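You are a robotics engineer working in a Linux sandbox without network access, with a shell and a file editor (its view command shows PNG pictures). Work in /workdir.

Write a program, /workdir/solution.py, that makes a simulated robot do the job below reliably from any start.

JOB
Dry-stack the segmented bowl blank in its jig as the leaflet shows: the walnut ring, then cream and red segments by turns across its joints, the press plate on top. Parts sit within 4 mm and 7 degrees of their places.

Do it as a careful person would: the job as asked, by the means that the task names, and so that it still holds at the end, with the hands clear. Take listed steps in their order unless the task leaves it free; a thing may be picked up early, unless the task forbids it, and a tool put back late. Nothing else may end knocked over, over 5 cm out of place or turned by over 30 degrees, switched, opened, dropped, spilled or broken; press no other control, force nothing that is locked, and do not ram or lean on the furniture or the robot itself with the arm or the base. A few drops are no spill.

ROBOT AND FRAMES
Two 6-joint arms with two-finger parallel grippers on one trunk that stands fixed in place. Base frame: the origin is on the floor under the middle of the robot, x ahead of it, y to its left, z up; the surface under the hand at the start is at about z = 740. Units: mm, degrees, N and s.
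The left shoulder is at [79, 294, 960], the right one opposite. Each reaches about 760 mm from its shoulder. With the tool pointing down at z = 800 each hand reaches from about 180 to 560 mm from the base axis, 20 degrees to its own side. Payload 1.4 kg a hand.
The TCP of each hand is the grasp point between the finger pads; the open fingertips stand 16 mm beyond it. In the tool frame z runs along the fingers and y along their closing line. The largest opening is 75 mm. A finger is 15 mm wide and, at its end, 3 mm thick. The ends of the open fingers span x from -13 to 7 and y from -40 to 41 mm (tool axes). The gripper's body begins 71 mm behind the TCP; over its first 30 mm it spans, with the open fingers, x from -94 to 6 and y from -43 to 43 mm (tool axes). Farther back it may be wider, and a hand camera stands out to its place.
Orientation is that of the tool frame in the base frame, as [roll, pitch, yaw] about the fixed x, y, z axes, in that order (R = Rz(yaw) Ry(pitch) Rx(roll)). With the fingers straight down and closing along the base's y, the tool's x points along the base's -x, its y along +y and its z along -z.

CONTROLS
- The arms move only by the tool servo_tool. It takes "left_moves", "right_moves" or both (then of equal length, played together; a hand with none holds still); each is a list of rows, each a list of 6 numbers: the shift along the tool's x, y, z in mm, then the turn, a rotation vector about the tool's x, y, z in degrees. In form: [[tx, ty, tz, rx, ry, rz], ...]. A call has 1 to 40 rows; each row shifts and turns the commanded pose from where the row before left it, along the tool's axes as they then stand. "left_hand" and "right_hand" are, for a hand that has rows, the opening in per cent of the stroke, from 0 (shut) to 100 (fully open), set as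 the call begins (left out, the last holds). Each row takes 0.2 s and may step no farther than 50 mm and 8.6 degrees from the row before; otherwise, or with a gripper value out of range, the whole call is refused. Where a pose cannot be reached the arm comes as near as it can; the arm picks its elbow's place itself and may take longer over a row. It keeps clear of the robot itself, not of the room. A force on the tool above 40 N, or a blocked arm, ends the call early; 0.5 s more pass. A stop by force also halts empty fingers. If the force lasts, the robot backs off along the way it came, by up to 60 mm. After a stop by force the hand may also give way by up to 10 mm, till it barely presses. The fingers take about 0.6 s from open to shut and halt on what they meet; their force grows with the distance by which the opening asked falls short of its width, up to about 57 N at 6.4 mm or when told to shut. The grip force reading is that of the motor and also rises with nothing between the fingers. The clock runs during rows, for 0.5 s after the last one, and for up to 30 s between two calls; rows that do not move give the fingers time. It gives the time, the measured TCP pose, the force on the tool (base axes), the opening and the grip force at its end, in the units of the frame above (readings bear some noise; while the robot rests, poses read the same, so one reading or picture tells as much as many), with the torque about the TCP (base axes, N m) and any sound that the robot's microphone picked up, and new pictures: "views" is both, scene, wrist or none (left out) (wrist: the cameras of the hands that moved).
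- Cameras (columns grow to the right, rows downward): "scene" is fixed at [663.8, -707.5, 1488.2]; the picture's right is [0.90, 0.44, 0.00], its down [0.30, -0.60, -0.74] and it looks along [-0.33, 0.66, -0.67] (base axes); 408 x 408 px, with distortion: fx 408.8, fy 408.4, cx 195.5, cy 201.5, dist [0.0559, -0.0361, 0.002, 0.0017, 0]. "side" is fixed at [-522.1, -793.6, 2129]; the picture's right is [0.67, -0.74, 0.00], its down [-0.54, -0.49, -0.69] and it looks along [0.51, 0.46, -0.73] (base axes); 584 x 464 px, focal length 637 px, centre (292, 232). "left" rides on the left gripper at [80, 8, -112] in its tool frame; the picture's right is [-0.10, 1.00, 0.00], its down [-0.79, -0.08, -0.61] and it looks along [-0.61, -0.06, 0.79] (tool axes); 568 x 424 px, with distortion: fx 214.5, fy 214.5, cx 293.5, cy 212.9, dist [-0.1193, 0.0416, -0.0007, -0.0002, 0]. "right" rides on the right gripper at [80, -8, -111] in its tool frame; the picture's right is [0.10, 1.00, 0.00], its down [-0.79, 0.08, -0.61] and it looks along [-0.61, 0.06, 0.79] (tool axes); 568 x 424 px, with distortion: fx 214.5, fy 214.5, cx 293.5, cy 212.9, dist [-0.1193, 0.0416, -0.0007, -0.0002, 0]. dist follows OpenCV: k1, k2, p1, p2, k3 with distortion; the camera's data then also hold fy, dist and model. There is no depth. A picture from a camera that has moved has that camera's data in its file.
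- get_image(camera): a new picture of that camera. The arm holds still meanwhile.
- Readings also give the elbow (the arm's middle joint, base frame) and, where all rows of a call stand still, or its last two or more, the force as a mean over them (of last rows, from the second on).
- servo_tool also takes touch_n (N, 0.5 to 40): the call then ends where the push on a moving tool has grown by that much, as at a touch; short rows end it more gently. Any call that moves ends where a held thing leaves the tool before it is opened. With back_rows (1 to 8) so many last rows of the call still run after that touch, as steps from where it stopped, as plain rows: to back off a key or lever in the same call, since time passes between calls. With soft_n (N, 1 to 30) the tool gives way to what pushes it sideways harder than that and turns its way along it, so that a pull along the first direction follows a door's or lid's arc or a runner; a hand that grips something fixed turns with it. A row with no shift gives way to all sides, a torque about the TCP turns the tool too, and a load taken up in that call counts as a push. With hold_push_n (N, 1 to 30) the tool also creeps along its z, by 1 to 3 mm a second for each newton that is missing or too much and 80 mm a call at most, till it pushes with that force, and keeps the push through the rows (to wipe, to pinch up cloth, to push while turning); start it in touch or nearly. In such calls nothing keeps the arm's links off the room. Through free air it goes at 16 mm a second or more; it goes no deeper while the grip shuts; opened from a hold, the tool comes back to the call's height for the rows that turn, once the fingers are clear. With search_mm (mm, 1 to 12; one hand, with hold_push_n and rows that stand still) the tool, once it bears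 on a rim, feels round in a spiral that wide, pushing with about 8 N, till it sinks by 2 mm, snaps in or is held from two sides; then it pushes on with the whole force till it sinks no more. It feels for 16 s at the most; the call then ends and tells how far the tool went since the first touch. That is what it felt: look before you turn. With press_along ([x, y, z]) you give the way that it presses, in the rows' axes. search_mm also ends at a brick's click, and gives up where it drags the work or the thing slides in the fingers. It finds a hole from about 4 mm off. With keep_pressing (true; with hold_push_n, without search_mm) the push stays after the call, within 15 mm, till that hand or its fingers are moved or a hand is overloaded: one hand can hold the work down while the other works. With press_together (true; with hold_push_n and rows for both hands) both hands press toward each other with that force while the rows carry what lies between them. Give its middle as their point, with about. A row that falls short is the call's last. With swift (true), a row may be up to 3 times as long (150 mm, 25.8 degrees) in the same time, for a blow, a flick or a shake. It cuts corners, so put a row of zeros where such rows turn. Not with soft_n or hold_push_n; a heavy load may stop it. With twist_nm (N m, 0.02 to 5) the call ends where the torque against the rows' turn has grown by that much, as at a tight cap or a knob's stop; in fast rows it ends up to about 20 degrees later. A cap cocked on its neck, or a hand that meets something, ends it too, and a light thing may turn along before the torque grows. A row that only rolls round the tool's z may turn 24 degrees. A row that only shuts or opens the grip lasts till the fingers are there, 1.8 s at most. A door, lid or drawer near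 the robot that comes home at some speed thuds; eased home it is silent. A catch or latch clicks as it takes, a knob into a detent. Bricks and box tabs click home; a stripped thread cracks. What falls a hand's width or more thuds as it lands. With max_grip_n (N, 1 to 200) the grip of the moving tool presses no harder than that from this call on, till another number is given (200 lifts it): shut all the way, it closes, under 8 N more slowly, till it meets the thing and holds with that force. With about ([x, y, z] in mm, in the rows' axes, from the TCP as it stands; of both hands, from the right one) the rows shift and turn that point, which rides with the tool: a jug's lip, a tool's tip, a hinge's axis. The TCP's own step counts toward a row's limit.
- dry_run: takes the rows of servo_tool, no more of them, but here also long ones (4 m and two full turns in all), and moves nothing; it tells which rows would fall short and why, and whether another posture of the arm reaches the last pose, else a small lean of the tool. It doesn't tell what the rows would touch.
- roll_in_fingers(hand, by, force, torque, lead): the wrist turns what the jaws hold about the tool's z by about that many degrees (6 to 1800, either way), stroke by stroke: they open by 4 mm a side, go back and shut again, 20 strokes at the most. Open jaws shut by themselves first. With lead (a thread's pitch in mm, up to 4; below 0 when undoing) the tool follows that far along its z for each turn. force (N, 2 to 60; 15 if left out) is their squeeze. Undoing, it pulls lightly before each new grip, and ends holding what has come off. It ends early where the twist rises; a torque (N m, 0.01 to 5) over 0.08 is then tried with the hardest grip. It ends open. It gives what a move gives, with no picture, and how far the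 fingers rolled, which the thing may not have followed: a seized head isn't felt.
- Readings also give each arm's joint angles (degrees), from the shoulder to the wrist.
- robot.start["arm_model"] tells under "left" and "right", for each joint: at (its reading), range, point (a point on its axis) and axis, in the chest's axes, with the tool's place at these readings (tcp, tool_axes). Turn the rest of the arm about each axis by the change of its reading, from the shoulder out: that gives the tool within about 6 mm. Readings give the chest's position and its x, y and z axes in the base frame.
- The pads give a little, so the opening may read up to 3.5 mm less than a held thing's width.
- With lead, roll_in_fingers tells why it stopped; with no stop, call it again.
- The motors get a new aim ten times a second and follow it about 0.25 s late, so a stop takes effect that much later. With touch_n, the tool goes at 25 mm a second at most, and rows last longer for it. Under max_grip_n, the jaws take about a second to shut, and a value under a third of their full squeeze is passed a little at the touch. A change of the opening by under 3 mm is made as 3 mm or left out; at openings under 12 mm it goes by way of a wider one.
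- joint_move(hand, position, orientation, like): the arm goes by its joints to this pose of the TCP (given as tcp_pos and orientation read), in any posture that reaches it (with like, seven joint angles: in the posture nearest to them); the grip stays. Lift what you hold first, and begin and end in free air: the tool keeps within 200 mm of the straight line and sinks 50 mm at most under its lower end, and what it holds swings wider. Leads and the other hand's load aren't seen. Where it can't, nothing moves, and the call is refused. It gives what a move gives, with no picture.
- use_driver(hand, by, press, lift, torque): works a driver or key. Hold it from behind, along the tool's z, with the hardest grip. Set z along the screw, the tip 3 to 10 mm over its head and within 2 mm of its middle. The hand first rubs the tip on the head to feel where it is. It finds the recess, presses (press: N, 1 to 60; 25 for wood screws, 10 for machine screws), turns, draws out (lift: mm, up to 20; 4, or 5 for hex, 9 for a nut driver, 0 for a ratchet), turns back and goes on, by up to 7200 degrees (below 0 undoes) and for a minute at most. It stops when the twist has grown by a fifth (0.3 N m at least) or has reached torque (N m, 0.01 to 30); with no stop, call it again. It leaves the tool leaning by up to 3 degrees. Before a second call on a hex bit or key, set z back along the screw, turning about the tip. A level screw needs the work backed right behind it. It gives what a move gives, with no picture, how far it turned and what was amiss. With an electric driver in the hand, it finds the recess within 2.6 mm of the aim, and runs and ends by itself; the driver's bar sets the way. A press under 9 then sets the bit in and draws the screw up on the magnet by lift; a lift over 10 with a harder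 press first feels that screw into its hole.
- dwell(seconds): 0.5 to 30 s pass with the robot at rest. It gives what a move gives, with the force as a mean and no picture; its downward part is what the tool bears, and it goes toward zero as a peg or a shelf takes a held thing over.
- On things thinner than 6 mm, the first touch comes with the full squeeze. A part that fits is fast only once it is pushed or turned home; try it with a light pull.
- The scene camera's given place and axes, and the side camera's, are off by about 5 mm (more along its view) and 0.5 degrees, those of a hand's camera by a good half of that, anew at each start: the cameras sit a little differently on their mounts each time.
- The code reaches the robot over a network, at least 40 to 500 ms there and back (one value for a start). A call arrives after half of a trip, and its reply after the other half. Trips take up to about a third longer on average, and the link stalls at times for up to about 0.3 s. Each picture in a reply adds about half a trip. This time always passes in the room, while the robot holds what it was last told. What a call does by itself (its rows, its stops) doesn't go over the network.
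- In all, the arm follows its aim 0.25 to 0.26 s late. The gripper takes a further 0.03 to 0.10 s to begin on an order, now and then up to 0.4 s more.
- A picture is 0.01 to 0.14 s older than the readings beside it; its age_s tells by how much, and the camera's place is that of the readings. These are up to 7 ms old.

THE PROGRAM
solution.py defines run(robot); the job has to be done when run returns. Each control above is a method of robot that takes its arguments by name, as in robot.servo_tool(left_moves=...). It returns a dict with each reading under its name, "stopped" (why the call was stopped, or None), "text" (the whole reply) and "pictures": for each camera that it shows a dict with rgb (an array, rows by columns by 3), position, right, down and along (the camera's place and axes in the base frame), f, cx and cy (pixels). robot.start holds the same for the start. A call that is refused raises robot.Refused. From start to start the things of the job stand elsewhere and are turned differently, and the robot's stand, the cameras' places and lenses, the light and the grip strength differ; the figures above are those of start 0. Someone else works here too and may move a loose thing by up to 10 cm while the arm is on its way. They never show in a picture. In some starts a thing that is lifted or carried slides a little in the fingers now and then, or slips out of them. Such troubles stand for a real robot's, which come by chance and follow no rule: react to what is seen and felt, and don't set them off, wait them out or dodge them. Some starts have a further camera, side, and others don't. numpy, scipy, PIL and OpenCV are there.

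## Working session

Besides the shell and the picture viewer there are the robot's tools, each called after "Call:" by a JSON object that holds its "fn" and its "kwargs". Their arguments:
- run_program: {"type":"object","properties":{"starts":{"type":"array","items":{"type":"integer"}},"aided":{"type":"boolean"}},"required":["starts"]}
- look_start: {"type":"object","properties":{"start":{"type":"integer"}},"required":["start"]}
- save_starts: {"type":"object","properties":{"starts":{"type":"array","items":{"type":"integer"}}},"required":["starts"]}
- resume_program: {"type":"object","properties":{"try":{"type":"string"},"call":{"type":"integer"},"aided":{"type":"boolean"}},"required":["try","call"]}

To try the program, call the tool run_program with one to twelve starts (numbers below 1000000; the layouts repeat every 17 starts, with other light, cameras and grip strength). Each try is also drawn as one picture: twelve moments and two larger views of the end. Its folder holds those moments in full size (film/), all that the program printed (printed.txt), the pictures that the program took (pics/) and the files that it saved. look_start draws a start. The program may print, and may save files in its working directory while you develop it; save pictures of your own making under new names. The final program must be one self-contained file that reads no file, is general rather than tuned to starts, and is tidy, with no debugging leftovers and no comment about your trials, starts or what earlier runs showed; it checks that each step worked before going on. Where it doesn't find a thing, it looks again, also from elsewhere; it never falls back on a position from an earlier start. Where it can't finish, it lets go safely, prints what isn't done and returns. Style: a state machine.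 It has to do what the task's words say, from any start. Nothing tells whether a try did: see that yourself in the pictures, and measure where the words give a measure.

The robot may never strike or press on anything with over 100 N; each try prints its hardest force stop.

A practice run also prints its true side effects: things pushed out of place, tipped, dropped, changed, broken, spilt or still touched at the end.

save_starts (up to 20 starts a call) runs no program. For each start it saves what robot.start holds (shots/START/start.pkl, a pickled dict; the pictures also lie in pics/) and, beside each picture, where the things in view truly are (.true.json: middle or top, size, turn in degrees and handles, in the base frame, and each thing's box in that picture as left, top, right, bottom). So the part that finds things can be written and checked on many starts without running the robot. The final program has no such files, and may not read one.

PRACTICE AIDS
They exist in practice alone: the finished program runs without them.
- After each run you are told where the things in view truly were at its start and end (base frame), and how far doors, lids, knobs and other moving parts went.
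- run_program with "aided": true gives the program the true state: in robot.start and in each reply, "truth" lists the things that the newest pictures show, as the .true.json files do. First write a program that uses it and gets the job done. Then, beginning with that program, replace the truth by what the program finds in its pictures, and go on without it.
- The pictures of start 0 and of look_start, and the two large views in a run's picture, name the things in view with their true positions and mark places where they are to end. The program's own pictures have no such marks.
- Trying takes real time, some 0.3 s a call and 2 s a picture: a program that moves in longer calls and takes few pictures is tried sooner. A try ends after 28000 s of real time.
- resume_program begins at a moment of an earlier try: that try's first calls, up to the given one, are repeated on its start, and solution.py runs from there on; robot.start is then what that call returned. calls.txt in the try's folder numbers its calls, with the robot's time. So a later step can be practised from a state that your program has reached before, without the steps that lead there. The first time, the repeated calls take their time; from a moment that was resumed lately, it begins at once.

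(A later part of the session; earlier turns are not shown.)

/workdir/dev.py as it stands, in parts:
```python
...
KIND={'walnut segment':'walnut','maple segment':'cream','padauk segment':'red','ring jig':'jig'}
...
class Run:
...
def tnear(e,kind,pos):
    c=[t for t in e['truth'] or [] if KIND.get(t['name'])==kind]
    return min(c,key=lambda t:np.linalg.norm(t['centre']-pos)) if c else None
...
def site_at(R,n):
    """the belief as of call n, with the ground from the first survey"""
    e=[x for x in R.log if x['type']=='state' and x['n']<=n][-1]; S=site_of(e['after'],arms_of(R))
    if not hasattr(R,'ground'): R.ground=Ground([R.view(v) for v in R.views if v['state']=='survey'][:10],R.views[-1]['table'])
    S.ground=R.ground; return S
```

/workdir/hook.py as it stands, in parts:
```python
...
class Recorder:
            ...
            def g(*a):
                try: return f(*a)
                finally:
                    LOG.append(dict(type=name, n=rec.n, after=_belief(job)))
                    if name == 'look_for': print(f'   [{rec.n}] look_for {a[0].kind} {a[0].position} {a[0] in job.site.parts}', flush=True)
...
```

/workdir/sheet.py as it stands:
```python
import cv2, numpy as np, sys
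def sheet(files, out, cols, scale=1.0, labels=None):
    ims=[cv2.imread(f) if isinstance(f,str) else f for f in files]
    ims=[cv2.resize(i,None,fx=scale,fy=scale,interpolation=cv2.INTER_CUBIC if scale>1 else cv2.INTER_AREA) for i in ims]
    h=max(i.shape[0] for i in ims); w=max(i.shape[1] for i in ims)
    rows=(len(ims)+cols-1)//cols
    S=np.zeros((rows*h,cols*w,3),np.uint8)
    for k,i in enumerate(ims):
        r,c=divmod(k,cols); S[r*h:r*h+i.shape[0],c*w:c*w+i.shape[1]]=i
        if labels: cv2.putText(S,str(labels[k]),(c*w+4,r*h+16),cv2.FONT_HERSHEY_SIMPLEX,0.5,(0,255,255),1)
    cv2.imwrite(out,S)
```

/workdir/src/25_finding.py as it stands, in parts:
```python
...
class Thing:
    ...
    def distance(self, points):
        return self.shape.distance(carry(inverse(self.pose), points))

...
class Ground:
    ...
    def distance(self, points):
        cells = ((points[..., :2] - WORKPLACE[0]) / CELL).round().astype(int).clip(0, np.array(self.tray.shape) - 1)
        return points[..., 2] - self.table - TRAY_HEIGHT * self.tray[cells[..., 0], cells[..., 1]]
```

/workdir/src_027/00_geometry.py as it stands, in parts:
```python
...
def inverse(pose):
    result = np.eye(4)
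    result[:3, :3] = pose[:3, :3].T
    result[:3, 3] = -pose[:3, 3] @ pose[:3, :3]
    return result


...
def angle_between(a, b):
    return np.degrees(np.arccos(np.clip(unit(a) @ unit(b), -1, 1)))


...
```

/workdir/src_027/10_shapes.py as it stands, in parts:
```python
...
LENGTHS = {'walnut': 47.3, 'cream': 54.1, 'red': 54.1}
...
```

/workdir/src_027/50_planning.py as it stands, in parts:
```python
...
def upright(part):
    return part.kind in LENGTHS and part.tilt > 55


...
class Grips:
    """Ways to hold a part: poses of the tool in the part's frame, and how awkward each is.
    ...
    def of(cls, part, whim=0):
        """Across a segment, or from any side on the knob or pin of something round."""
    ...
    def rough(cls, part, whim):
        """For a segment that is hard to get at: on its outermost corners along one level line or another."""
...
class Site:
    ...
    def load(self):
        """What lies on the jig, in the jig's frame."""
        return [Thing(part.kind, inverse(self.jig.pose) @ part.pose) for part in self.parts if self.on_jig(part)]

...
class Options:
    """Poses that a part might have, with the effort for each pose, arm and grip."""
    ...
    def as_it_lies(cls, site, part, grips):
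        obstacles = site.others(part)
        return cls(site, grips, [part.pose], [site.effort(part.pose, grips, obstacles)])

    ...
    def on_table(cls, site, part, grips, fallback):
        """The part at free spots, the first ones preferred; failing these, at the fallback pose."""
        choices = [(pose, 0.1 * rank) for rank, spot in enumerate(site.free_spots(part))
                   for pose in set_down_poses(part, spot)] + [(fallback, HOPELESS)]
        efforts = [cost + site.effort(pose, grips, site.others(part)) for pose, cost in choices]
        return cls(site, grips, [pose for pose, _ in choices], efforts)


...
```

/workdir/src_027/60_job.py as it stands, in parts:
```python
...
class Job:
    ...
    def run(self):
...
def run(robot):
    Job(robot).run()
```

```bash
cd /workdir && cat chk4.py; python - <<'EOF'
from dev import *
R=Run('028_start103')
for t in R.start['truth'] if hasattr(R,'start') else []:
    print({k:v for k,v in t.items() if k not in ('box',)})
EOF
grep "plan" runs/028_start103/printed.txt | cut -c1-150; python nbr0.py 028_start103 028_start105 028_start111 028_start114 028_start117;  python nbr0.py $(ls runs | grep '^02[456]')
```

```text
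from dev import *
# true state of the load after each inspect
for name in sys.argv[1:]:
    R=Run(name); out=[]
    for e in R.views:
        if e['state']!='inspect' or not e['truth']: continue
        J=[t for t in e['truth'] if t['name']=='ring jig']
        if not J: continue
        Jt=tpose(J[0]); w=[]
        for t in e['truth']:
            k=KIND.get(t['name'],'jig')
            if k!='jig' and np.hypot(*(t['centre'][:2]-Jt[:2,3]))<90:
                places=STEPS['walnut'] if k=='walnut' else STEPS['cream']+STEPS['red']
                m=min((step_between(pl,inverse(Jt)@tpose(t)) for pl in places),key=lambda m:np.linalg.norm(m[:3]))
                w.append([np.hypot(*m[:2]),abs(m[2]),t['tilt'],abs(m[5])])
        if w: w=np.max(w,0); out.append(f"{e['n']}:{w[0]:.1f}/{w[1]:.0f}/{w[2]:.0f}/{w[3]:.0f}")
    print(name,*out)
{'name': 'ring jig', 'centre': [401.0, 99.0, 779.0], 'size': [170.0, 170.0, 78.0], 'yaw': 16.0, 'tilt': 0, 'foot_top_z': [740.0, 818.0]}
{'name': 'walnut segment', 'centre': [210.0, 308.0, 752.0], 'size': [47.0, 24.0, 18.0], 'yaw': -108.0, 'tilt': 90, 'foot_top_z': [740.0, 764.0]}
{'name': 'walnut segment', 'centre': [266.0, 390.0, 758.0], 'size': [47.0, 24.0, 18.0], 'yaw': -78.0, 'tilt': 0, 'foot_top_z': [749.0, 767.0]}
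{'name': 'walnut segment', 'centre': [277.0, 513.0, 758.0], 'size': [47.0, 24.0, 18.0], 'yaw': -176.0, 'tilt': 0, 'foot_top_z': [749.0, 767.0]}
{'name': 'walnut segment', 'centre': [341.0, 298.0, 758.0], 'size': [47.0, 24.0, 18.0], 'yaw': -93.0, 'tilt': 0, 'foot_top_z': [749.0, 767.0]}
{'name': 'walnut segment', 'centre': [339.0, 388.0, 758.0], 'size': [47.0, 24.0, 18.0], 'yaw': -86.0, 'tilt': 0, 'foot_top_z': [749.0, 767.0]}
{'name': 'walnut segment', 'centre': [373.0, 481.0, 758.0], 'size': [47.0, 24.0, 18.0], 'yaw': 91.0, 'tilt': 0, 'foot_top_z': [749.0, 767.0]}
{'name': 'walnut segment', 'centre': [396.0, 327.0, 758.0], 'size': [47.0, 24.0, 18.0], 'yaw': -67.0, 'tilt': 0, 'foot_top_z': [749.0, 767.0]}
{'name': 'walnut segment', 'centre': [459.0, 338.0, 758.0], 'size': [47.0, 24.0, 18.0], 'yaw': -44.0, 'tilt': 0, 'foot_top_z': [749.0, 767.0]}
{'name': 'maple segment', 'centre': [295.0, -139.0, 758.0], 'size': [54.0, 26.0, 18.0], 'yaw': 96.0, 'tilt': 0, 'foot_top_z': [749.0, 767.0]}
{'name': 'padauk segment', 'centre': [256.0, -215.0, 758.0], 'size': [54.0, 26.0, 18.0], 'yaw': 27.0, 'tilt': 0, 'foot_top_z': [749.0, 767.0]}
{'name': 'maple segment', 'centre': [359.0, -106.0, 758.0], 'size': [54.0, 26.0, 18.0], 'yaw': -84.0, 'tilt': 0, 'foot_top_z': [749.0, 767.0]}
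{'name': 'padauk segment', 'centre': [354.0, -182.0, 758.0], 'size': [54.0, 26.0, 18.0], 'yaw': 127.0, 'tilt': 0, 'foot_top_z': [749.0, 767.0]}
{'name': 'maple segment', 'centre': [423.0, -106.0, 758.0], 'size': [54.0, 26.0, 18.0], 'yaw': -96.0, 'tilt': 0, 'foot_top_z': [749.0, 767.0]}
{'name': 'padauk segment', 'centre': [428.0, -182.0, 758.0], 'size': [54.0, 26.0, 18.0], 'yaw': 36.0, 'tilt': 0, 'foot_top_z': [749.0, 767.0]}
{'name': 'maple segment', 'centre': [500.0, -68.0, 758.0], 'size': [54.0, 26.0, 18.0], 'yaw': -92.0, 'tilt': 0, 'foot_top_z': [749.0, 767.0]}
[53 132s 56c] plan walnut [338.7 390.9 759. ] tilt 0 left cost 1.2 lean 0 -> jig [-32.5  32.5   9. ]
[85 215s 59c] plan walnut [264.7 390.8 759. ] tilt 0 left cost 1.2 lean 0 -> jig [-45.9   0.    9. ]
[117 268s 61c] plan walnut [339.3 298.  759. ] tilt 0 left cost 1.2 lean 0 -> jig [-0.  45.9  9. ]
[165 353s 67c] plan walnut [275.8 511.3 759. ] tilt 0 left cost 1.3 lean 0 -> jig [32.5 32.5  9. ]
[202 416s 69c] plan walnut [459.4 338.5 759. ] tilt 0 left cost 1.4 lean 0 -> jig [-32.5 -32.5   9. ]
[239 473s 72c] plan walnut [395.7 328.2 759. ] tilt 0 left cost 1.4 lean 0 -> jig [45.9  0.   9. ]
[276 538s 74c] plan walnut [372.  481.8 759. ] tilt 0 left cost 1.4 lean 0 -> jig [ 32.5 -32.5   9. ]
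[309 595s 80c] plan walnut [208.2 309.1 750.6] tilt 89 left cost 27.4 lean 100 -> spot [208.2 309.1 750.6]
[326 632s 86c] plan walnut [196.4 301.4 752.2] tilt 88 left cost 5.8 lean 90 -> spot [247.  157.  758.3]
[344 672s 87c] plan walnut [249.8 164.8 748.3] tilt 0 left cost 3.7 lean 10 -> jig [  0.  -45.9   9. ]
[388 749s 92c] plan cream [500.5 -68.  759. ] tilt 0 right cost 1.2 lean 10 -> jig [-49.4 -20.5  27. ]
[423 810s 95c] plan cream [ 293.7 -139.5  759. ] tilt 0 left cost 2.1 lean 10 -> jig [49.4 20.5 27. ]
[456 871s 97c] plan cream [ 359.4 -103.7  759. ] tilt 0 left cost 2.4 lean 10 -> jig [ 20.5 -49.4  27. ]
[501 952s 105c] plan cream [434.2  60.9 793.5] tilt 0 left cost 0.4 lean 0 -> jig [-20.5  49.4  27. ]
[542 1040s 112c] plan cream [369.1 138.8 793.5] tilt 0 left cost 0.8 lean 0 -> jig [-20.5  49.4  27. ]
[575 1092s 120c] plan cream [ 423.6 -105.2  759. ] tilt 0 right cost 0.7 lean 0 -> spot [322.  -5. 750.]
[593 1142s 121c] plan cream [322.5  -6.4 749.9] tilt 0 left cost 0.5 lean 0 -> jig [ 20.5 -49.4  27. ]
[636 1219s 128c] plan red [ 428.8 -181.8  759. ] tilt 0 right cost 1.3 lean 0 -> jig [-20.5 -49.4  27. ]
[688 1312s 136c] plan red [ 353.  -183.1  759. ] tilt 0 right cost 1.8 lean 10 -> jig [-49.4  20.5  27. ]
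[727 1388s 151c] plan red [ 470.5 -263.3  759. ] tilt 0 right cost 0.7 lean 0 -> spot [322.  -5. 750.]
[745 1440s 151c] plan red [321.5  -5.9 749.6] tilt 0 left cost 0.5 lean 0 -> jig [20.5 49.4 27. ]
[776 1498s 160c] plan red [ 254.1 -216.6  759. ] tilt 0 right cost 1.4 lean 10 -> spot [322.  -5. 750.]
[794 1544s 161c] plan red [322.1  -6.  749.6] tilt 0 left cost 1.0 lean 0 -> jig [ 49.4 -20.5  27. ]
[841 1636s 169c] plan plate [484.9 458.5 750. ] tilt 0 left cost 0.3 lean 0 -> jig [ 0. -0. 36.]
new lower far  lower 11 mean 0.18  >1.5: 0.00  >2.5: 0.00
new lower far  slide 11 mean 0.90  >1.5: 0.27  >2.5: 0.09
new lower near lower 29 mean 0.25  >1.5: 0.00  >2.5: 0.00
new lower near slide 29 mean 0.97  >1.5: 0.17  >2.5: 0.10
new upper far  lower 28 mean 0.26  >1.5: 0.04  >2.5: 0.00
new upper far  slide 28 mean 0.39  >1.5: 0.07  >2.5: 0.04
new upper near lower 12 mean 0.37  >1.5: 0.00  >2.5: 0.00
new upper near slide 12 mean 0.37  >1.5: 0.08  >2.5: 0.00
new lower far  lower 123 mean 0.42  >1.5: 0.03  >2.5: 0.00
new lower far  slide 122 mean 0.59  >1.5: 0.09  >2.5: 0.01
new lower near lower 44 mean 0.38  >1.5: 0.05  >2.5: 0.00
new lower near slide 44 mean 0.48  >1.5: 0.11  >2.5: 0.07
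new upper far  lower 151 mean 0.44  >1.5: 0.08  >2.5: 0.04
new upper far  slide 151 mean 0.32  >1.5: 0.06  >2.5: 0.01
new upper near lower 44 mean 0.44  >1.5: 0.07  >2.5: 0.02
new upper near slide 44 mean 0.20  >1.5: 0.02  >2.5: 0.02
```

```bash
cd /workdir && ls shots | sort -n | tr '\n' ' '; python - <<'EOF'
import json,glob,os
for s in sorted(os.listdir('shots'),key=int):
    seen={}
    for f in glob.glob(f'shots/{s}/pics/*.true.json')+glob.glob(f'shots/{s}/*.true.json'):
        d=json.load(open(f))
        d=d if isinstance(d,list) else d.get('things',d)
        for t in d:
            c=t.get('centre') or t.get('middle')
            if t.get('tilt',0)>8: seen[(t['name'],tuple(c))]=(t['tilt'],t['yaw'])
    if int(s)<40: print(s,int(s)%17,seen)
EOF
```

```text
0 1 2 3 4 5 6 7 8 9 10 11 12 13 14 15 16 0 0 {}
1 1 {('walnut segment', (210.0, 308.0, 752.0)): (90, -108.0)}
2 2 {('padauk segment', (429.0, -257.0, 757.0)): (18, 92.0)}
3 3 {}
4 4 {('maple segment', (224.0, -112.0, 756.0)): (20, -109.0), ('padauk segment', (259.0, -292.0, 755.0)): (20, 120.0)}
5 5 {}
6 6 {}
7 7 {('padauk segment', (300.0, -226.0, 755.0)): (22, -153.0)}
8 8 {}
9 9 {('padauk segment', (184.0, -198.0, 756.0)): (22, 34.0)}
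10 10 {('walnut segment', (299.0, 167.0, 754.0)): (25, -162.0), ('padauk segment', (317.0, -384.0, 753.0)): (19, 171.0)}
11 11 {('walnut segment', (332.0, 593.0, 756.0)): (28, -49.0), ('padauk segment', (262.0, -105.0, 753.0)): (90, -78.0)}
12 12 {}
13 13 {}
14 14 {('padauk segment', (289.0, -351.0, 755.0)): (20, -152.0)}
15 15 {}
16 16 {('padauk segment', (580.0, -355.0, 753.0)): (22, -172.0)}
```

```bash
cd /workdir && cat dev.py; python - <<'EOF'
from dev import *
import glob
for d in sorted(glob.glob('runs/0[12]*')):
    name=d.split('/')[1]; s=int(name.split('start')[1])
    if s%17 in (1,11):
        print('==',name)
        import subprocess
        print(subprocess.run(f"grep -A3 'tilt [89][0-9] ' {d}/printed.txt | cut -c1-140 | head -14",shell=True,capture_output=True,text=True).stdout)
EOF
```

```text
import glob, pickle, sys, time
exec(''.join(open(f).read() for f in sorted(glob.glob('/workdir/src/*.py'))))
from sheet import sheet
np.set_printoptions(precision=2,suppress=True,linewidth=200)
def rpose(r,h):
    T=shift(r[h+'_tcp_pos']); T[:3,:3]=Rotation.from_euler('xyz',r[h+'_orientation'],degrees=True).as_matrix(); return T
def cpose(p):
    T=shift(p['position']); T[:3,:3]=Rotation.from_matrix(np.array([p['right'],p['down'],p['along']]).T).as_matrix(); return T
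def overlay(view,items,scale=2,crop=None,gamma=1):
    im=(np.exp(view.image)-12).clip(0,255)[...,::-1]; im=(255*(im/255)**gamma).astype(np.uint8)
    o=np.zeros(2)
    if crop is not None:
        c,r=crop; o=np.clip(np.array(c).round().astype(int)-r,0,[im.shape[1]-2*r,im.shape[0]-2*r]); im=im[o[1]:o[1]+2*r,o[0]:o[0]+2*r]
    im=cv2.resize(im,None,fx=scale,fy=scale,interpolation=cv2.INTER_CUBIC)
    for it in items:
        shape,pose=it[:2]; col=it[2] if len(it)>2 else (0,255,0)
        O=Outline(view,shape,pose,it[3] if len(it)>3 else ())
        for u,t in zip(O.pixels,O.along):
            a,b=[tuple((((u+s*t-o+.5)*scale-.5)*16).astype(int)) for s in(-1.2,1.2)]
            cv2.line(im,a,b,col,1,cv2.LINE_AA,4)
    return im
def load_run(run,use=None,verbose=False):
    """calibrated views of a probe log"""
    L=[l for l in pickle.load(open(f'runs/{run}/log.pkl','rb')) if l[4]['pictures']]; lens={}; cal={}; S=[]; D=[]; n={'left':0,'right':0}
    for l in L:
        h=l[0]; r=l[4]; p=r['pictures'][h]; T=rpose(r,h); side=1 if h=='left' else -1
        if h not in lens:
            lens[h]=Lens(p); ms=[inverse(rpose(m[4],h))@cpose(m[4]['pictures'][h]) for m in L if m[0]==h]
            cal[h]=Calibration(side,moved(ms[0],np.mean([step_between(ms[0],m) for m in ms],0)))
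        q=backward(side,T); D.append((h,q,r)); n[h]+=1
        v=View(p['rgb'],lens[h],cal[h].tool(q),cal[h].mount,r[h+'_gripper_width'],740)
        J=[t for t in r['truth'] if t['name']=='ring jig']
        if not J or (use and n[h]>use): continue
        f=locate(v,SHAPES['jig'],shift([*J[0]['centre'][:2],765.5])@turn(J[0]['yaw']*Z),spread(15,15,8,3,3,5))
        if f.count>90 and f.support>.85: S.append(Sighting(cal[h],q,v,f)); S[-1].truth=J[0]
    t0=time.time(); table=calibrate([cal['left'],cal['right']],S)
    if verbose:
        print(run,len(S),'table',round(table,1),'t',round(time.time()-t0,1))
        for h in cal:
            E=np.array([step_between(shift([*s.truth['centre'][:2],table+JIG_HEIGHT])@turn(s.truth['yaw']*Z),s.pose) for s in S if s.calibration is cal[h]])
            print('  ',h[0],cal[h].values,'\n       err mean',E.mean(0),'sd',E.std(0))
    return D,cal,lens,table
def views_of(D,cal,lens,table):
    for h,q,r in D: yield h,r,View(r['pictures'][h]['rgb'],lens[h],cal[h].tool(q),cal[h].mount,r[h+'_gripper_width'],table)
KIND={'walnut segment':'walnut','maple segment':'cream','padauk segment':'red','ring jig':'jig'}
def load_cal(run,name='cal.pkl'):
    L=[l for l in pickle.load(open(f'runs/{run}/log.pkl','rb')) if l[4]['pictures']]
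    C,table=pickle.load(open(f'runs/{run}/{name}','rb')); cal={};lens={};D=[]
    for l in L:
        h=l[0]; r=l[4]; side=1 if h=='left' else -1
        if h not in lens: lens[h]=Lens(r['pictures'][h]); cal[h]=Calibration(side,C[h][1]); cal[h].adopt(C[h][0])
        D.append((h,backward(side,rpose(r,h)),r))
    return D,cal,lens,table
class Run:
    def __init__(s,name):
        d=pickle.load(open(f'runs/{name}/log.pkl','rb')); s.log=d['log']; s.start=d['start']; s.cal={}
        s.lens={h:Lens(d['start']['pictures'][h]) for h in('left','right')}
        for h,(v,m) in d['cal'].items(): s.cal[h]=Calibration(1 if h=='left' else -1,m); s.cal[h].adopt(v)
        s.views=[e for e in s.log if e['type']=='view']
    def view(s,e):
        if isinstance(e,int): e=min(s.views,key=lambda v:abs(v['n']-e))
        return View(cv2.imdecode(e['jpg'],1),s.lens[e['arm']],e['tool'],e['mount'],e['opening'],e['table'])
    def entry(s,n): return min(s.views,key=lambda v:abs(v['n']-n))
    def after(s,e,kind):
        return next((x['after'] for x in s.log if x['type']==kind and x['n']==e['n']),None)
def tpose(t):
    if t['name']=='ring jig': return shift([*t['centre'][:2],765.5])@turn(t['yaw']*Z)
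    return shift(t['centre'])@turn((t['yaw']+180)*Z)
def tnear(e,kind,pos):
    c=[t for t in e['truth'] or [] if KIND.get(t['name'])==kind]
    return min(c,key=lambda t:np.linalg.norm(t['centre']-pos)) if c else None
def site_of(b,arms=None):
    S=Site(arms); S.jig=Thing('jig',b['jig']); S.parts=[Thing(k,p) for k,p in b['parts']]; return S
class FakeRobot:
    def __init__(s,start): s.start=start
def arms_of(R):
    A=[Arm(FakeRobot(R.start),h) for h in('left','right')]
    for a in A: a.calibration=R.cal[a.name]; a.table=R.views[-1]['table']
    return A
def site_at(R,n):
    """the belief as of call n, with the ground from the first survey"""
    e=[x for x in R.log if x['type']=='state' and x['n']<=n][-1]; S=site_of(e['after'],arms_of(R))
    if not hasattr(R,'ground'): R.ground=Ground([R.view(v) for v in R.views if v['state']=='survey'][:10],R.views[-1]['table'])
    S.ground=R.ground; return S
== 014_start1
[371 751s 139c] plan walnut [208.6 309.2 750.6] tilt 91 left cost 3.5 lean 90 -> spot [289.  172.  757.5]
[385 789s 139c] set_aside 
[389 795s 140c] plan walnut [293.5 183.5 747. ] tilt 0 left cost 1.1 lean 0 -> jig [  0.  -45.9   9. ]
[417 837s 141c] inspect miss [ 0.8  0.7 -0.2 -0.1 -0.1 -1.1]

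== 015_start11
[731 1589s 189c] plan red [ 260.8 -105.3  749.5] tilt 90 left cost 0.3 lean 90 -> spot [331.  -38.  766.1]
[736 1609s 194c] plan red [ 259.7 -106.7  752.4] tilt 90 left cost 0.2 lean 90 -> spot [331.  -38.  766.3]
[750 1642s 194c] set_aside 
[754 1649s 195c] plan red [337.1 -30.1 756.8] tilt 0 left cost 0.5 lean 10 -> jig [-20.4 -49.2  27. ]
[790 1706s 198c] inspect miss [-0.9  0.  -0.3  0.3]

== 017_start1
[333 613s 95c] plan walnut [207.9 309.  748.8] tilt 88 left cost 8.1 lean 90 -> spot [289.  172.  757.4]
[345 647s 95c] set_aside 
[349 653s 95c] plan walnut [294.4 184.1 746.7] tilt 0 left cost 1.4 lean 0 -> jig [ -0.  -45.9   9. ]
[384 702s 97c] inspect miss [ 0.7  0.7 -0.1 -0.3] se [-0.3  0.5]

== 020_start11
[834 1644s 138c] plan red [ 261.8 -105.9  748.6] tilt 90 right cost 0.5 lean 90 -> spot [331. -35. 766.]
[851 1689s 139c] set_aside 
[855 1696s 139c] plan red [326.1 -43.2 755.7] tilt 0 left cost 1.2 lean 0 -> jig [ 49.4 -20.5  27. ]
[903 1776s 141c] inspect miss [ 1.   2.  -0.   0.1]

== 021_start18
[322 642s 169c] plan walnut [210.  309.  748.5] tilt 92 left cost 5.5 lean 90 -> spot [289.  172.  757.6]
[326 654s 174c] plan walnut [208.6 309.7 747.9] tilt 89 left cost 7.4 lean 90 -> spot [289.  172.  757.7]
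[338 683s 175c] set_aside 
[342 689s 175c] plan walnut [292.3 186.3 748.5] tilt 0 left cost 2.2 lean 0 -> jig [  0.  -45.9   9. ]
[374 736s 177c] inspect miss [-0.9  0.9 -0.  -0. ]

== 026_start103

== 026_start113

== 027_start103
[345 666s 92c] plan walnut [209.8 307.9 749.6] tilt 89 left cost 26.7 lean 99 -> spot [209.8 307.9 749.6]
[358 700s 92c] set_aside 
[362 707s 98c] plan walnut [204.7 304.  751.2] tilt 88 left cost 3.0 lean 90 -> spot [289.  172.  758.4]
[376 741s 98c] set_aside 
[380 747s 99c] plan walnut [290.9 182.4 747.9] tilt 0 left cost 2.2 lean 0 -> jig [ -0.  -45.9   9. ]
[411 797s 101c] inspect miss [ 0.3  0.5  0.  -0.4]

== 027_start113

== 028_start103
[309 595s 80c] plan walnut [208.2 309.1 750.6] tilt 89 left cost 27.4 lean 100 -> spot [208.2 309.1 750.6]
[322 626s 80c] set_aside 
[326 632s 86c] plan walnut [196.4 301.4 752.2] tilt 88 left cost 5.8 lean 90 -> spot [247.  157.  758.3]
[340 666s 86c] set_aside 
[344 672s 87c] plan walnut [249.8 164.8 748.3] tilt 0 left cost 3.7 lean 10 -> jig [  0.  -45.9   9. ]
[381 729s 88c] inspect miss [-0.2  0.1 -0.1 -2.2]
```

```bash
cd /workdir && cat > upr0.py <<'EOF'
from dev import *
for name in sys.argv[1:]:
    try: R=Run(name)
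    except Exception as ex: print(name,'no log'); continue
    S=[e for e in R.log if e['type']=='state']
    for k,e in enumerate(S):
        b=e['after']
        if e['name']=='grip' and b['part'] is not None:
            kind,pose=b['parts'][b['part']]
            if kind in LENGTHS and angle_between(pose[:3,2],Z)>55 and angle_between(pose[:3,2],Z)<125:
                goal=b['goal']; face=pose[:3,2]*np.sign(goal[2,2])  # the face that ends on top
                nxt=next(x for x in S[k:] if x['name']=='inspect')
                v=[v for v in R.views if v['n']<=nxt['n']][-1]; t=tnear(v,kind,goal[:3,3])
                print(name,e['n'],kind,pose[:3,3],'y axis',pose[:3,1],'face to go up',face,'goal tilt %.0f'%angle_between(goal[:3,2],Z),'-> true tilt',t and (t['tilt'],t['centre']))
EOF
python upr0.py 014_start1 015_start11 017_start1 020_start11 021_start18 028_start103 2>&1 | tail -20
```

```text
014_start1 380 walnut [208.06 309.29 750.68] y axis [ 0.02  0.01 -1.  ] face to go up [ 0.95 -0.31  0.02] goal tilt 35 -> true tilt (180, [294.0, 182.0, 749.0])
015_start11 745 red [ 259.42 -106.46  753.12] y axis [ 0.   -0.02 -1.  ] face to go up [-0.98 -0.21  0.  ] goal tilt 35 -> true tilt (0, [339.0, -28.0, 758.0])
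017_start1 341 walnut [208.38 309.36 749.63] y axis [-0.02  0.02 -1.  ] face to go up [ 0.95 -0.31 -0.03] goal tilt 145 -> true tilt (180, [295.0, 183.0, 749.0])
020_start11 844 red [ 261.16 -104.16  748.88] y axis [-0. -0. -1.] face to go up [ 0.98  0.22 -0.  ] goal tilt 145 -> true tilt (180, [326.0, -43.0, 758.0])
021_start18 333 walnut [208.24 309.65 748.25] y axis [-0.02  0.02 -1.  ] face to go up [ 0.95 -0.3  -0.03] goal tilt 145 -> true tilt (180, [294.0, 185.0, 749.0])
028_start103 317 walnut [208.93 308.49 751.59] y axis [-0.03  0.02 -1.  ] face to go up [-0.95  0.3   0.04] goal tilt 89 -> true tilt (90, [197.0, 300.0, 752.0])
028_start103 334 walnut [196.57 300.72 751.81] y axis [-0.    0.02 -1.  ] face to go up [ 0.63 -0.77 -0.01] goal tilt 145 -> true tilt (180, [250.0, 163.0, 749.0])
```

```bash
cd /workdir && cat > upr1.py <<'EOF'
from dev import *
for name,n in [('028_start103',309),('028_start103',326),('021_start18',322),('020_start11',834),('015_start11',731)]:
    R=Run(name); S=site_at(R,n)
    part=next(p for p in S.parts if upright(p))
    steps=np.outer(np.arange(15,60,5),part.pose[:3,2]*(X+Y))
    top=np.sign(np.sum(S.ground.distance(part.position+steps)-S.ground.distance(part.position-steps)).round())
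    print(name,n,part.position,'top faces',top*part.pose[:3,2])
    ways=[Options.as_it_lies(S,part,Grips.of(part,0))]+[Options.as_it_lies(S,part,g) for g in Grips.rough(part,0)]
    for w in ways:
        if not np.isfinite(w.least): continue
        sp=Options.on_table(S,part,w.grips,part.pose)
        good=np.array([p[2,2]*top>0 for p in sp.poses]); good[-1]=False; bad=~good; bad[-1]=False
        tot=w.efforts[0]+w.grips.costs
        print('   width %.0f least %.1f n %d'%(w.grips.width,w.least,np.isfinite(tot).sum()),'good %.1f bad %.1f'%tuple((tot+sp.efforts[m].min(0)).min() for m in (good,bad)))
EOF
python upr1.py
```

```text
028_start103 309 [208.17 309.09 750.64] top faces [-0.96  0.29  0.02]
   width 18 least 9.8 n 17 good 13.2 bad 11.8
   width 41 least 1.9 n 26 good inf bad inf
   width 28 least 5.0 n 22 good inf bad 7.5
028_start103 326 [196.36 301.39 752.22] top faces [-0.64  0.77  0.03]
   width 18 least 3.2 n 27 good 9.5 bad 5.8
   width 44 least 3.4 n 16 good inf bad inf
   width 33 least 7.3 n 6 good inf bad inf
   width 19 least 3.8 n 13 good inf bad inf
021_start18 322 [210.05 309.02 748.52] top faces [-0.96  0.28  0.03]
   width 18 least 6.4 n 35 good 9.3 bad 8.4
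   width 41 least 1.5 n 26 good inf bad inf
   width 29 least 3.2 n 27 good 11.6 bad inf
020_start11 834 [ 261.76 -105.9   748.64] top faces [-0.98 -0.21 -0.  ]
   width 18 least 0.3 n 246 good 0.7 bad 0.5
   width 37 least 1.0 n 83 good 3.9 bad 4.5
   width 20 least 0.4 n 143 good 1.0 bad 0.7
   width 34 least 0.8 n 93 good 3.8 bad 3.2
   width 47 least 0.8 n 55 good inf bad 4.9
015_start11 731 [ 260.82 -105.26  749.5 ] top faces [-0.98 -0.21 -0.  ]
   width 18 least 0.0 n 253 good 0.4 bad 0.5
   width 37 least 0.8 n 83 good 4.0 bad 4.5
   width 20 least 0.3 n 150 good 0.8 bad 0.7
   width 34 least 0.5 n 96 good 4.1 bad 2.9
   width 47 least 0.6 n 58 good inf bad 4.8
```

```bash
cd /workdir && cat > nbr1.py <<'EOF'
from dev import *
def pos(e,z): return [np.array(t['centre'],float) for t in e['truth'] if KIND.get(t['name']) in LENGTHS and abs(t['centre'][2]-z)<1.6]
def jig(e): return next((np.array(t['centre'],float) for t in e['truth'] if t['name']=='ring jig'),None)
for name in sys.argv[1:]:
    try: R=Run(name)
    except Exception: continue
    S=[e for e in R.log if e['type']=='state']
    for k,e in enumerate(S[:-2]):
        if e['name']!='fit_segment' or S[k+1]['name']!='release': continue
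        a,b=S[k-1]['n'],e['n']; V=[v for v in R.views if a<v['n']<=b and v['truth']]; I=next((v for v in R.views if v['n']>b and v['truth']),None)
        if not V or not I: continue
        goal=e['after']['goal']; g=goal[:3,3].copy(); upper=g[2]>785; g[2]=793 if upper else 775
        out=[v for v in V if (inverse(goal)@v['tool']@v['before']['hold'])[1,3]>7]
        if not out or out[-1] is V[-1]: continue
        x,y=out[-1],V[-1]; s=[]
        for p in pos(x,g[2]):
            if 25<np.hypot(*(p-g)[:2])<52:
                q=min(pos(y,g[2]),key=lambda q:np.linalg.norm(q-p),default=None)
                if q is not None and np.linalg.norm(q-p)<10: s.append(((goal[:3,:3].T@(p-g))[0],(goal[:3,:3].T@(q-p))[:2]))
        if any(np.hypot(*d)>1.9 for _,d in s):
            held=[tnear(v,e['after']['parts'][e['after']['part']][0],(v['tool']@v['before']['hold'])[:3,3]) for v in (x,y)]
            print(name,x['n'],y['n'],x['arm'],'upper' if upper else 'lower',[(round(u),d.round(1).tolist()) for u,d in s],'jig',None if jig(x) is None or jig(y) is None else (jig(y)-jig(x))[:2],'held',[(goal[:3,:3].T@(np.array(t['centre'])-g)).round(1).tolist() for t in held])
EOF
python nbr1.py 028_start103 028_start105 028_start111 028_start114 028_start117 $(ls runs | grep '^02[456]')
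```

```text
028_start103 141 149 left lower [(-32, [-1.8, -2.6])] jig [0. 0.] held [[-1.7, 11.6, 8.0], [0.4, 0.6, 10.0]]
028_start103 224 229 left lower [(32, [1.9, -1.2])] jig [0. 0.] held [[1.7, 9.6, 9.0], [1.4, -2.0, 10.0]]
028_start103 366 373 left lower [(-32, [-2.5, -1.4]), (31, [1.9, -0.5])] jig [0. 0.] held [[-0.6, 10.6, 10.1], [-0.6, -0.8, 11.0]]
028_start103 658 671 right upper [(-37, [-2.9, -1.4]), (36, [0.0, 0.0])] jig [0. 0.] held [[0.5, 13.1, 1.0], [-0.2, 2.9, 4.0]]
028_start105 132 138 left lower [(-33, [-1.6, -1.6])] jig [0. 0.] held [[-2.1, 11.6, 8.1], [-0.9, -0.5, 10.0]]
028_start105 198 204 left lower [(31, [3.5, -2.2])] jig [0. 0.] held [[2.1, 12.5, 8.1], [0.3, 0.5, 9.0]]
028_start105 572 577 right upper [(39, [0.0, 0.0]), (-34, [-1.3, -1.5])] jig [0. 0.] held [[1.4, 14.4, 3.0], [0.8, 1.6, 6.0]]
028_start111 752 756 left upper [(35, [1.4, -1.4]), (-39, [0.0, 0.0])] jig [0. 0.] held [[-1.5, 12.6, 3.0], [-0.2, -0.1, 3.0]]
028_start117 136 143 left lower [(32, [0.4, -2.8])] jig [0. 0.] held [[-0.2, 10.9, 8.0], [-1.4, 0.7, 9.0]]
028_start117 247 251 left lower [(-30, [-1.8, -1.3])] jig [0. 0.] held [[-0.4, 12.1, 10.0], [0.2, 2.0, 10.0]]
024_start13 359 364 left lower [(31, [1.8, -1.4]), (-32, [-0.2, -1.0])] jig [0. 0.] held [[1.5, 10.4, 10.0], [0.3, -0.6, 8.0]]
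024_start13 793 799 left upper [(37, [0.0, 0.0]), (-38, [-1.8, -1.4])] jig [0. 0.] held [[52.4, -51.7, 0.4], [52.4, -51.7, 0.4]]
024_start20 107 112 left lower [(-31, [-1.3, -2.5])] jig [0. 0.] held [[0.6, 11.7, 8.0], [0.8, 1.3, 9.0]]
024_start20 249 254 left lower [(-32, [-1.9, -0.6])] jig [0. 0.] held [[-0.3, 11.1, 7.0], [-1.0, 0.3, 9.0]]
024_start20 497 502 left lower [(-34, [0.0, 0.0]), (30, [2.5, -1.3])] jig [0. 0.] held [[-0.6, 11.5, 8.0], [0.2, -0.9, 10.0]]
024_start44 709 717 right upper [(35, [2.5, -1.4]), (-37, [0.0, 0.0])] jig [0. 0.] held [[-0.4, 10.3, 2.2], [0.8, -0.9, 7.0]]
024_start47 204 208 left lower [(31, [1.1, -1.7])] jig [0. 0.] held [[0.1, 12.9, 8.0], [-0.4, -0.7, 9.0]]
025_start20 174 178 left lower [(31, [2.2, -2.2])] jig [0. 0.] held [[-0.6, 11.2, 9.1], [-0.2, -1.3, 10.0]]
025_start30 352 360 left lower [(32, [1.8, -1.4])] jig [0. 0.] held [[0.1, 11.5, 9.0], [-0.5, -1.6, 10.0]]
025_start30 409 416 right lower [(-31, [-2.5, -1.7]), (33, [1.1, -1.7])] jig [0. 0.] held [[-1.0, 14.3, 10.0], [-1.8, -0.7, 10.0]]
025_start30 679 694 right upper [(38, [2.2, -0.6]), (-38, [0.0, 0.0])] jig [0. 0.] held [[0.4, 13.0, 2.9], [0.8, 0.8, 4.0]]
025_start30 741 745 left upper [(37, [0.0, 0.0]), (-37, [-1.8, -1.4])] jig [0. 0.] held [[-1.6, 14.6, 2.0], [-1.3, 2.4, 6.0]]
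025_start37 219 224 left lower [(31, [1.3, -1.8])] jig [0. 0.] held [[-0.0, 11.9, 7.0], [-1.1, 1.1, 9.0]]
025_start37 629 635 left upper [(-39, [0.0, 0.0]), (36, [1.3, -1.5])] jig [0. 0.] held [[-1.7, 12.6, 4.0], [-1.3, -0.2, 4.0]]
025_start47 649 654 right upper [(-39, [-1.8, -1.3]), (37, [0.0, 0.0])] jig [0. 0.] held [[-1.3, 12.2, 5.0], [-2.4, 0.8, 3.0]]
025_start61 382 388 left lower [(-31, [-1.6, -1.6]), (32, [0.9, -0.3])] jig [0. 0.] held [[-0.4, 9.4, 9.0], [-0.2, -2.3, 12.0]]
025_start67 333 341 left lower [(-32, [-1.6, -1.2])] jig [0. 0.] held [[-2.0, 12.2, 8.0], [-1.1, -0.8, 8.0]]
025_start67 819 824 left upper [(38, [0.0, 0.0]), (-38, [-1.7, -1.4])] jig [0. 0.] held [[-54.1, -52.7, -0.5], [-54.1, -52.7, -0.5]]
025_start81 181 187 left lower [(-32, [-1.1, -1.9])] jig [0. 0.] held [[-1.1, 12.3, 11.0], [-1.8, 2.3, 11.0]]
025_start81 233 250 left lower [(32, [1.8, -1.4])] jig [0. 0.] held [[1.1, 11.0, 8.0], [0.8, -0.2, 8.0]]
025_start81 840 848 right upper [(-38, [-2.0, -0.4]), (36, [0.0, 0.0])] jig [0. 0.] held [[-1.5, 12.2, 3.1], [-3.3, 0.7, 2.0]]
026_start102 235 242 left lower [(31, [1.6, -1.5])] jig [0. 0.] held [[0.9, 11.0, 7.0], [-1.3, 0.2, 12.0]]
026_start107 225 232 left lower [(32, [2.1, -0.7])] jig [0. 0.] held [[1.0, 13.0, 7.0], [0.3, 2.4, 8.0]]
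026_start107 685 692 right upper [(-36, [-1.5, -1.7]), (41, [0.0, 0.0])] jig [0. 0.] held [[2.3, 14.8, 2.0], [1.3, 1.4, 5.0]]
026_start111 971 977 left upper [(-37, [-3.0, -2.0])] jig [0. 0.] held [[0.0, 14.0, 3.1], [0.0, 2.0, 6.0]]
```

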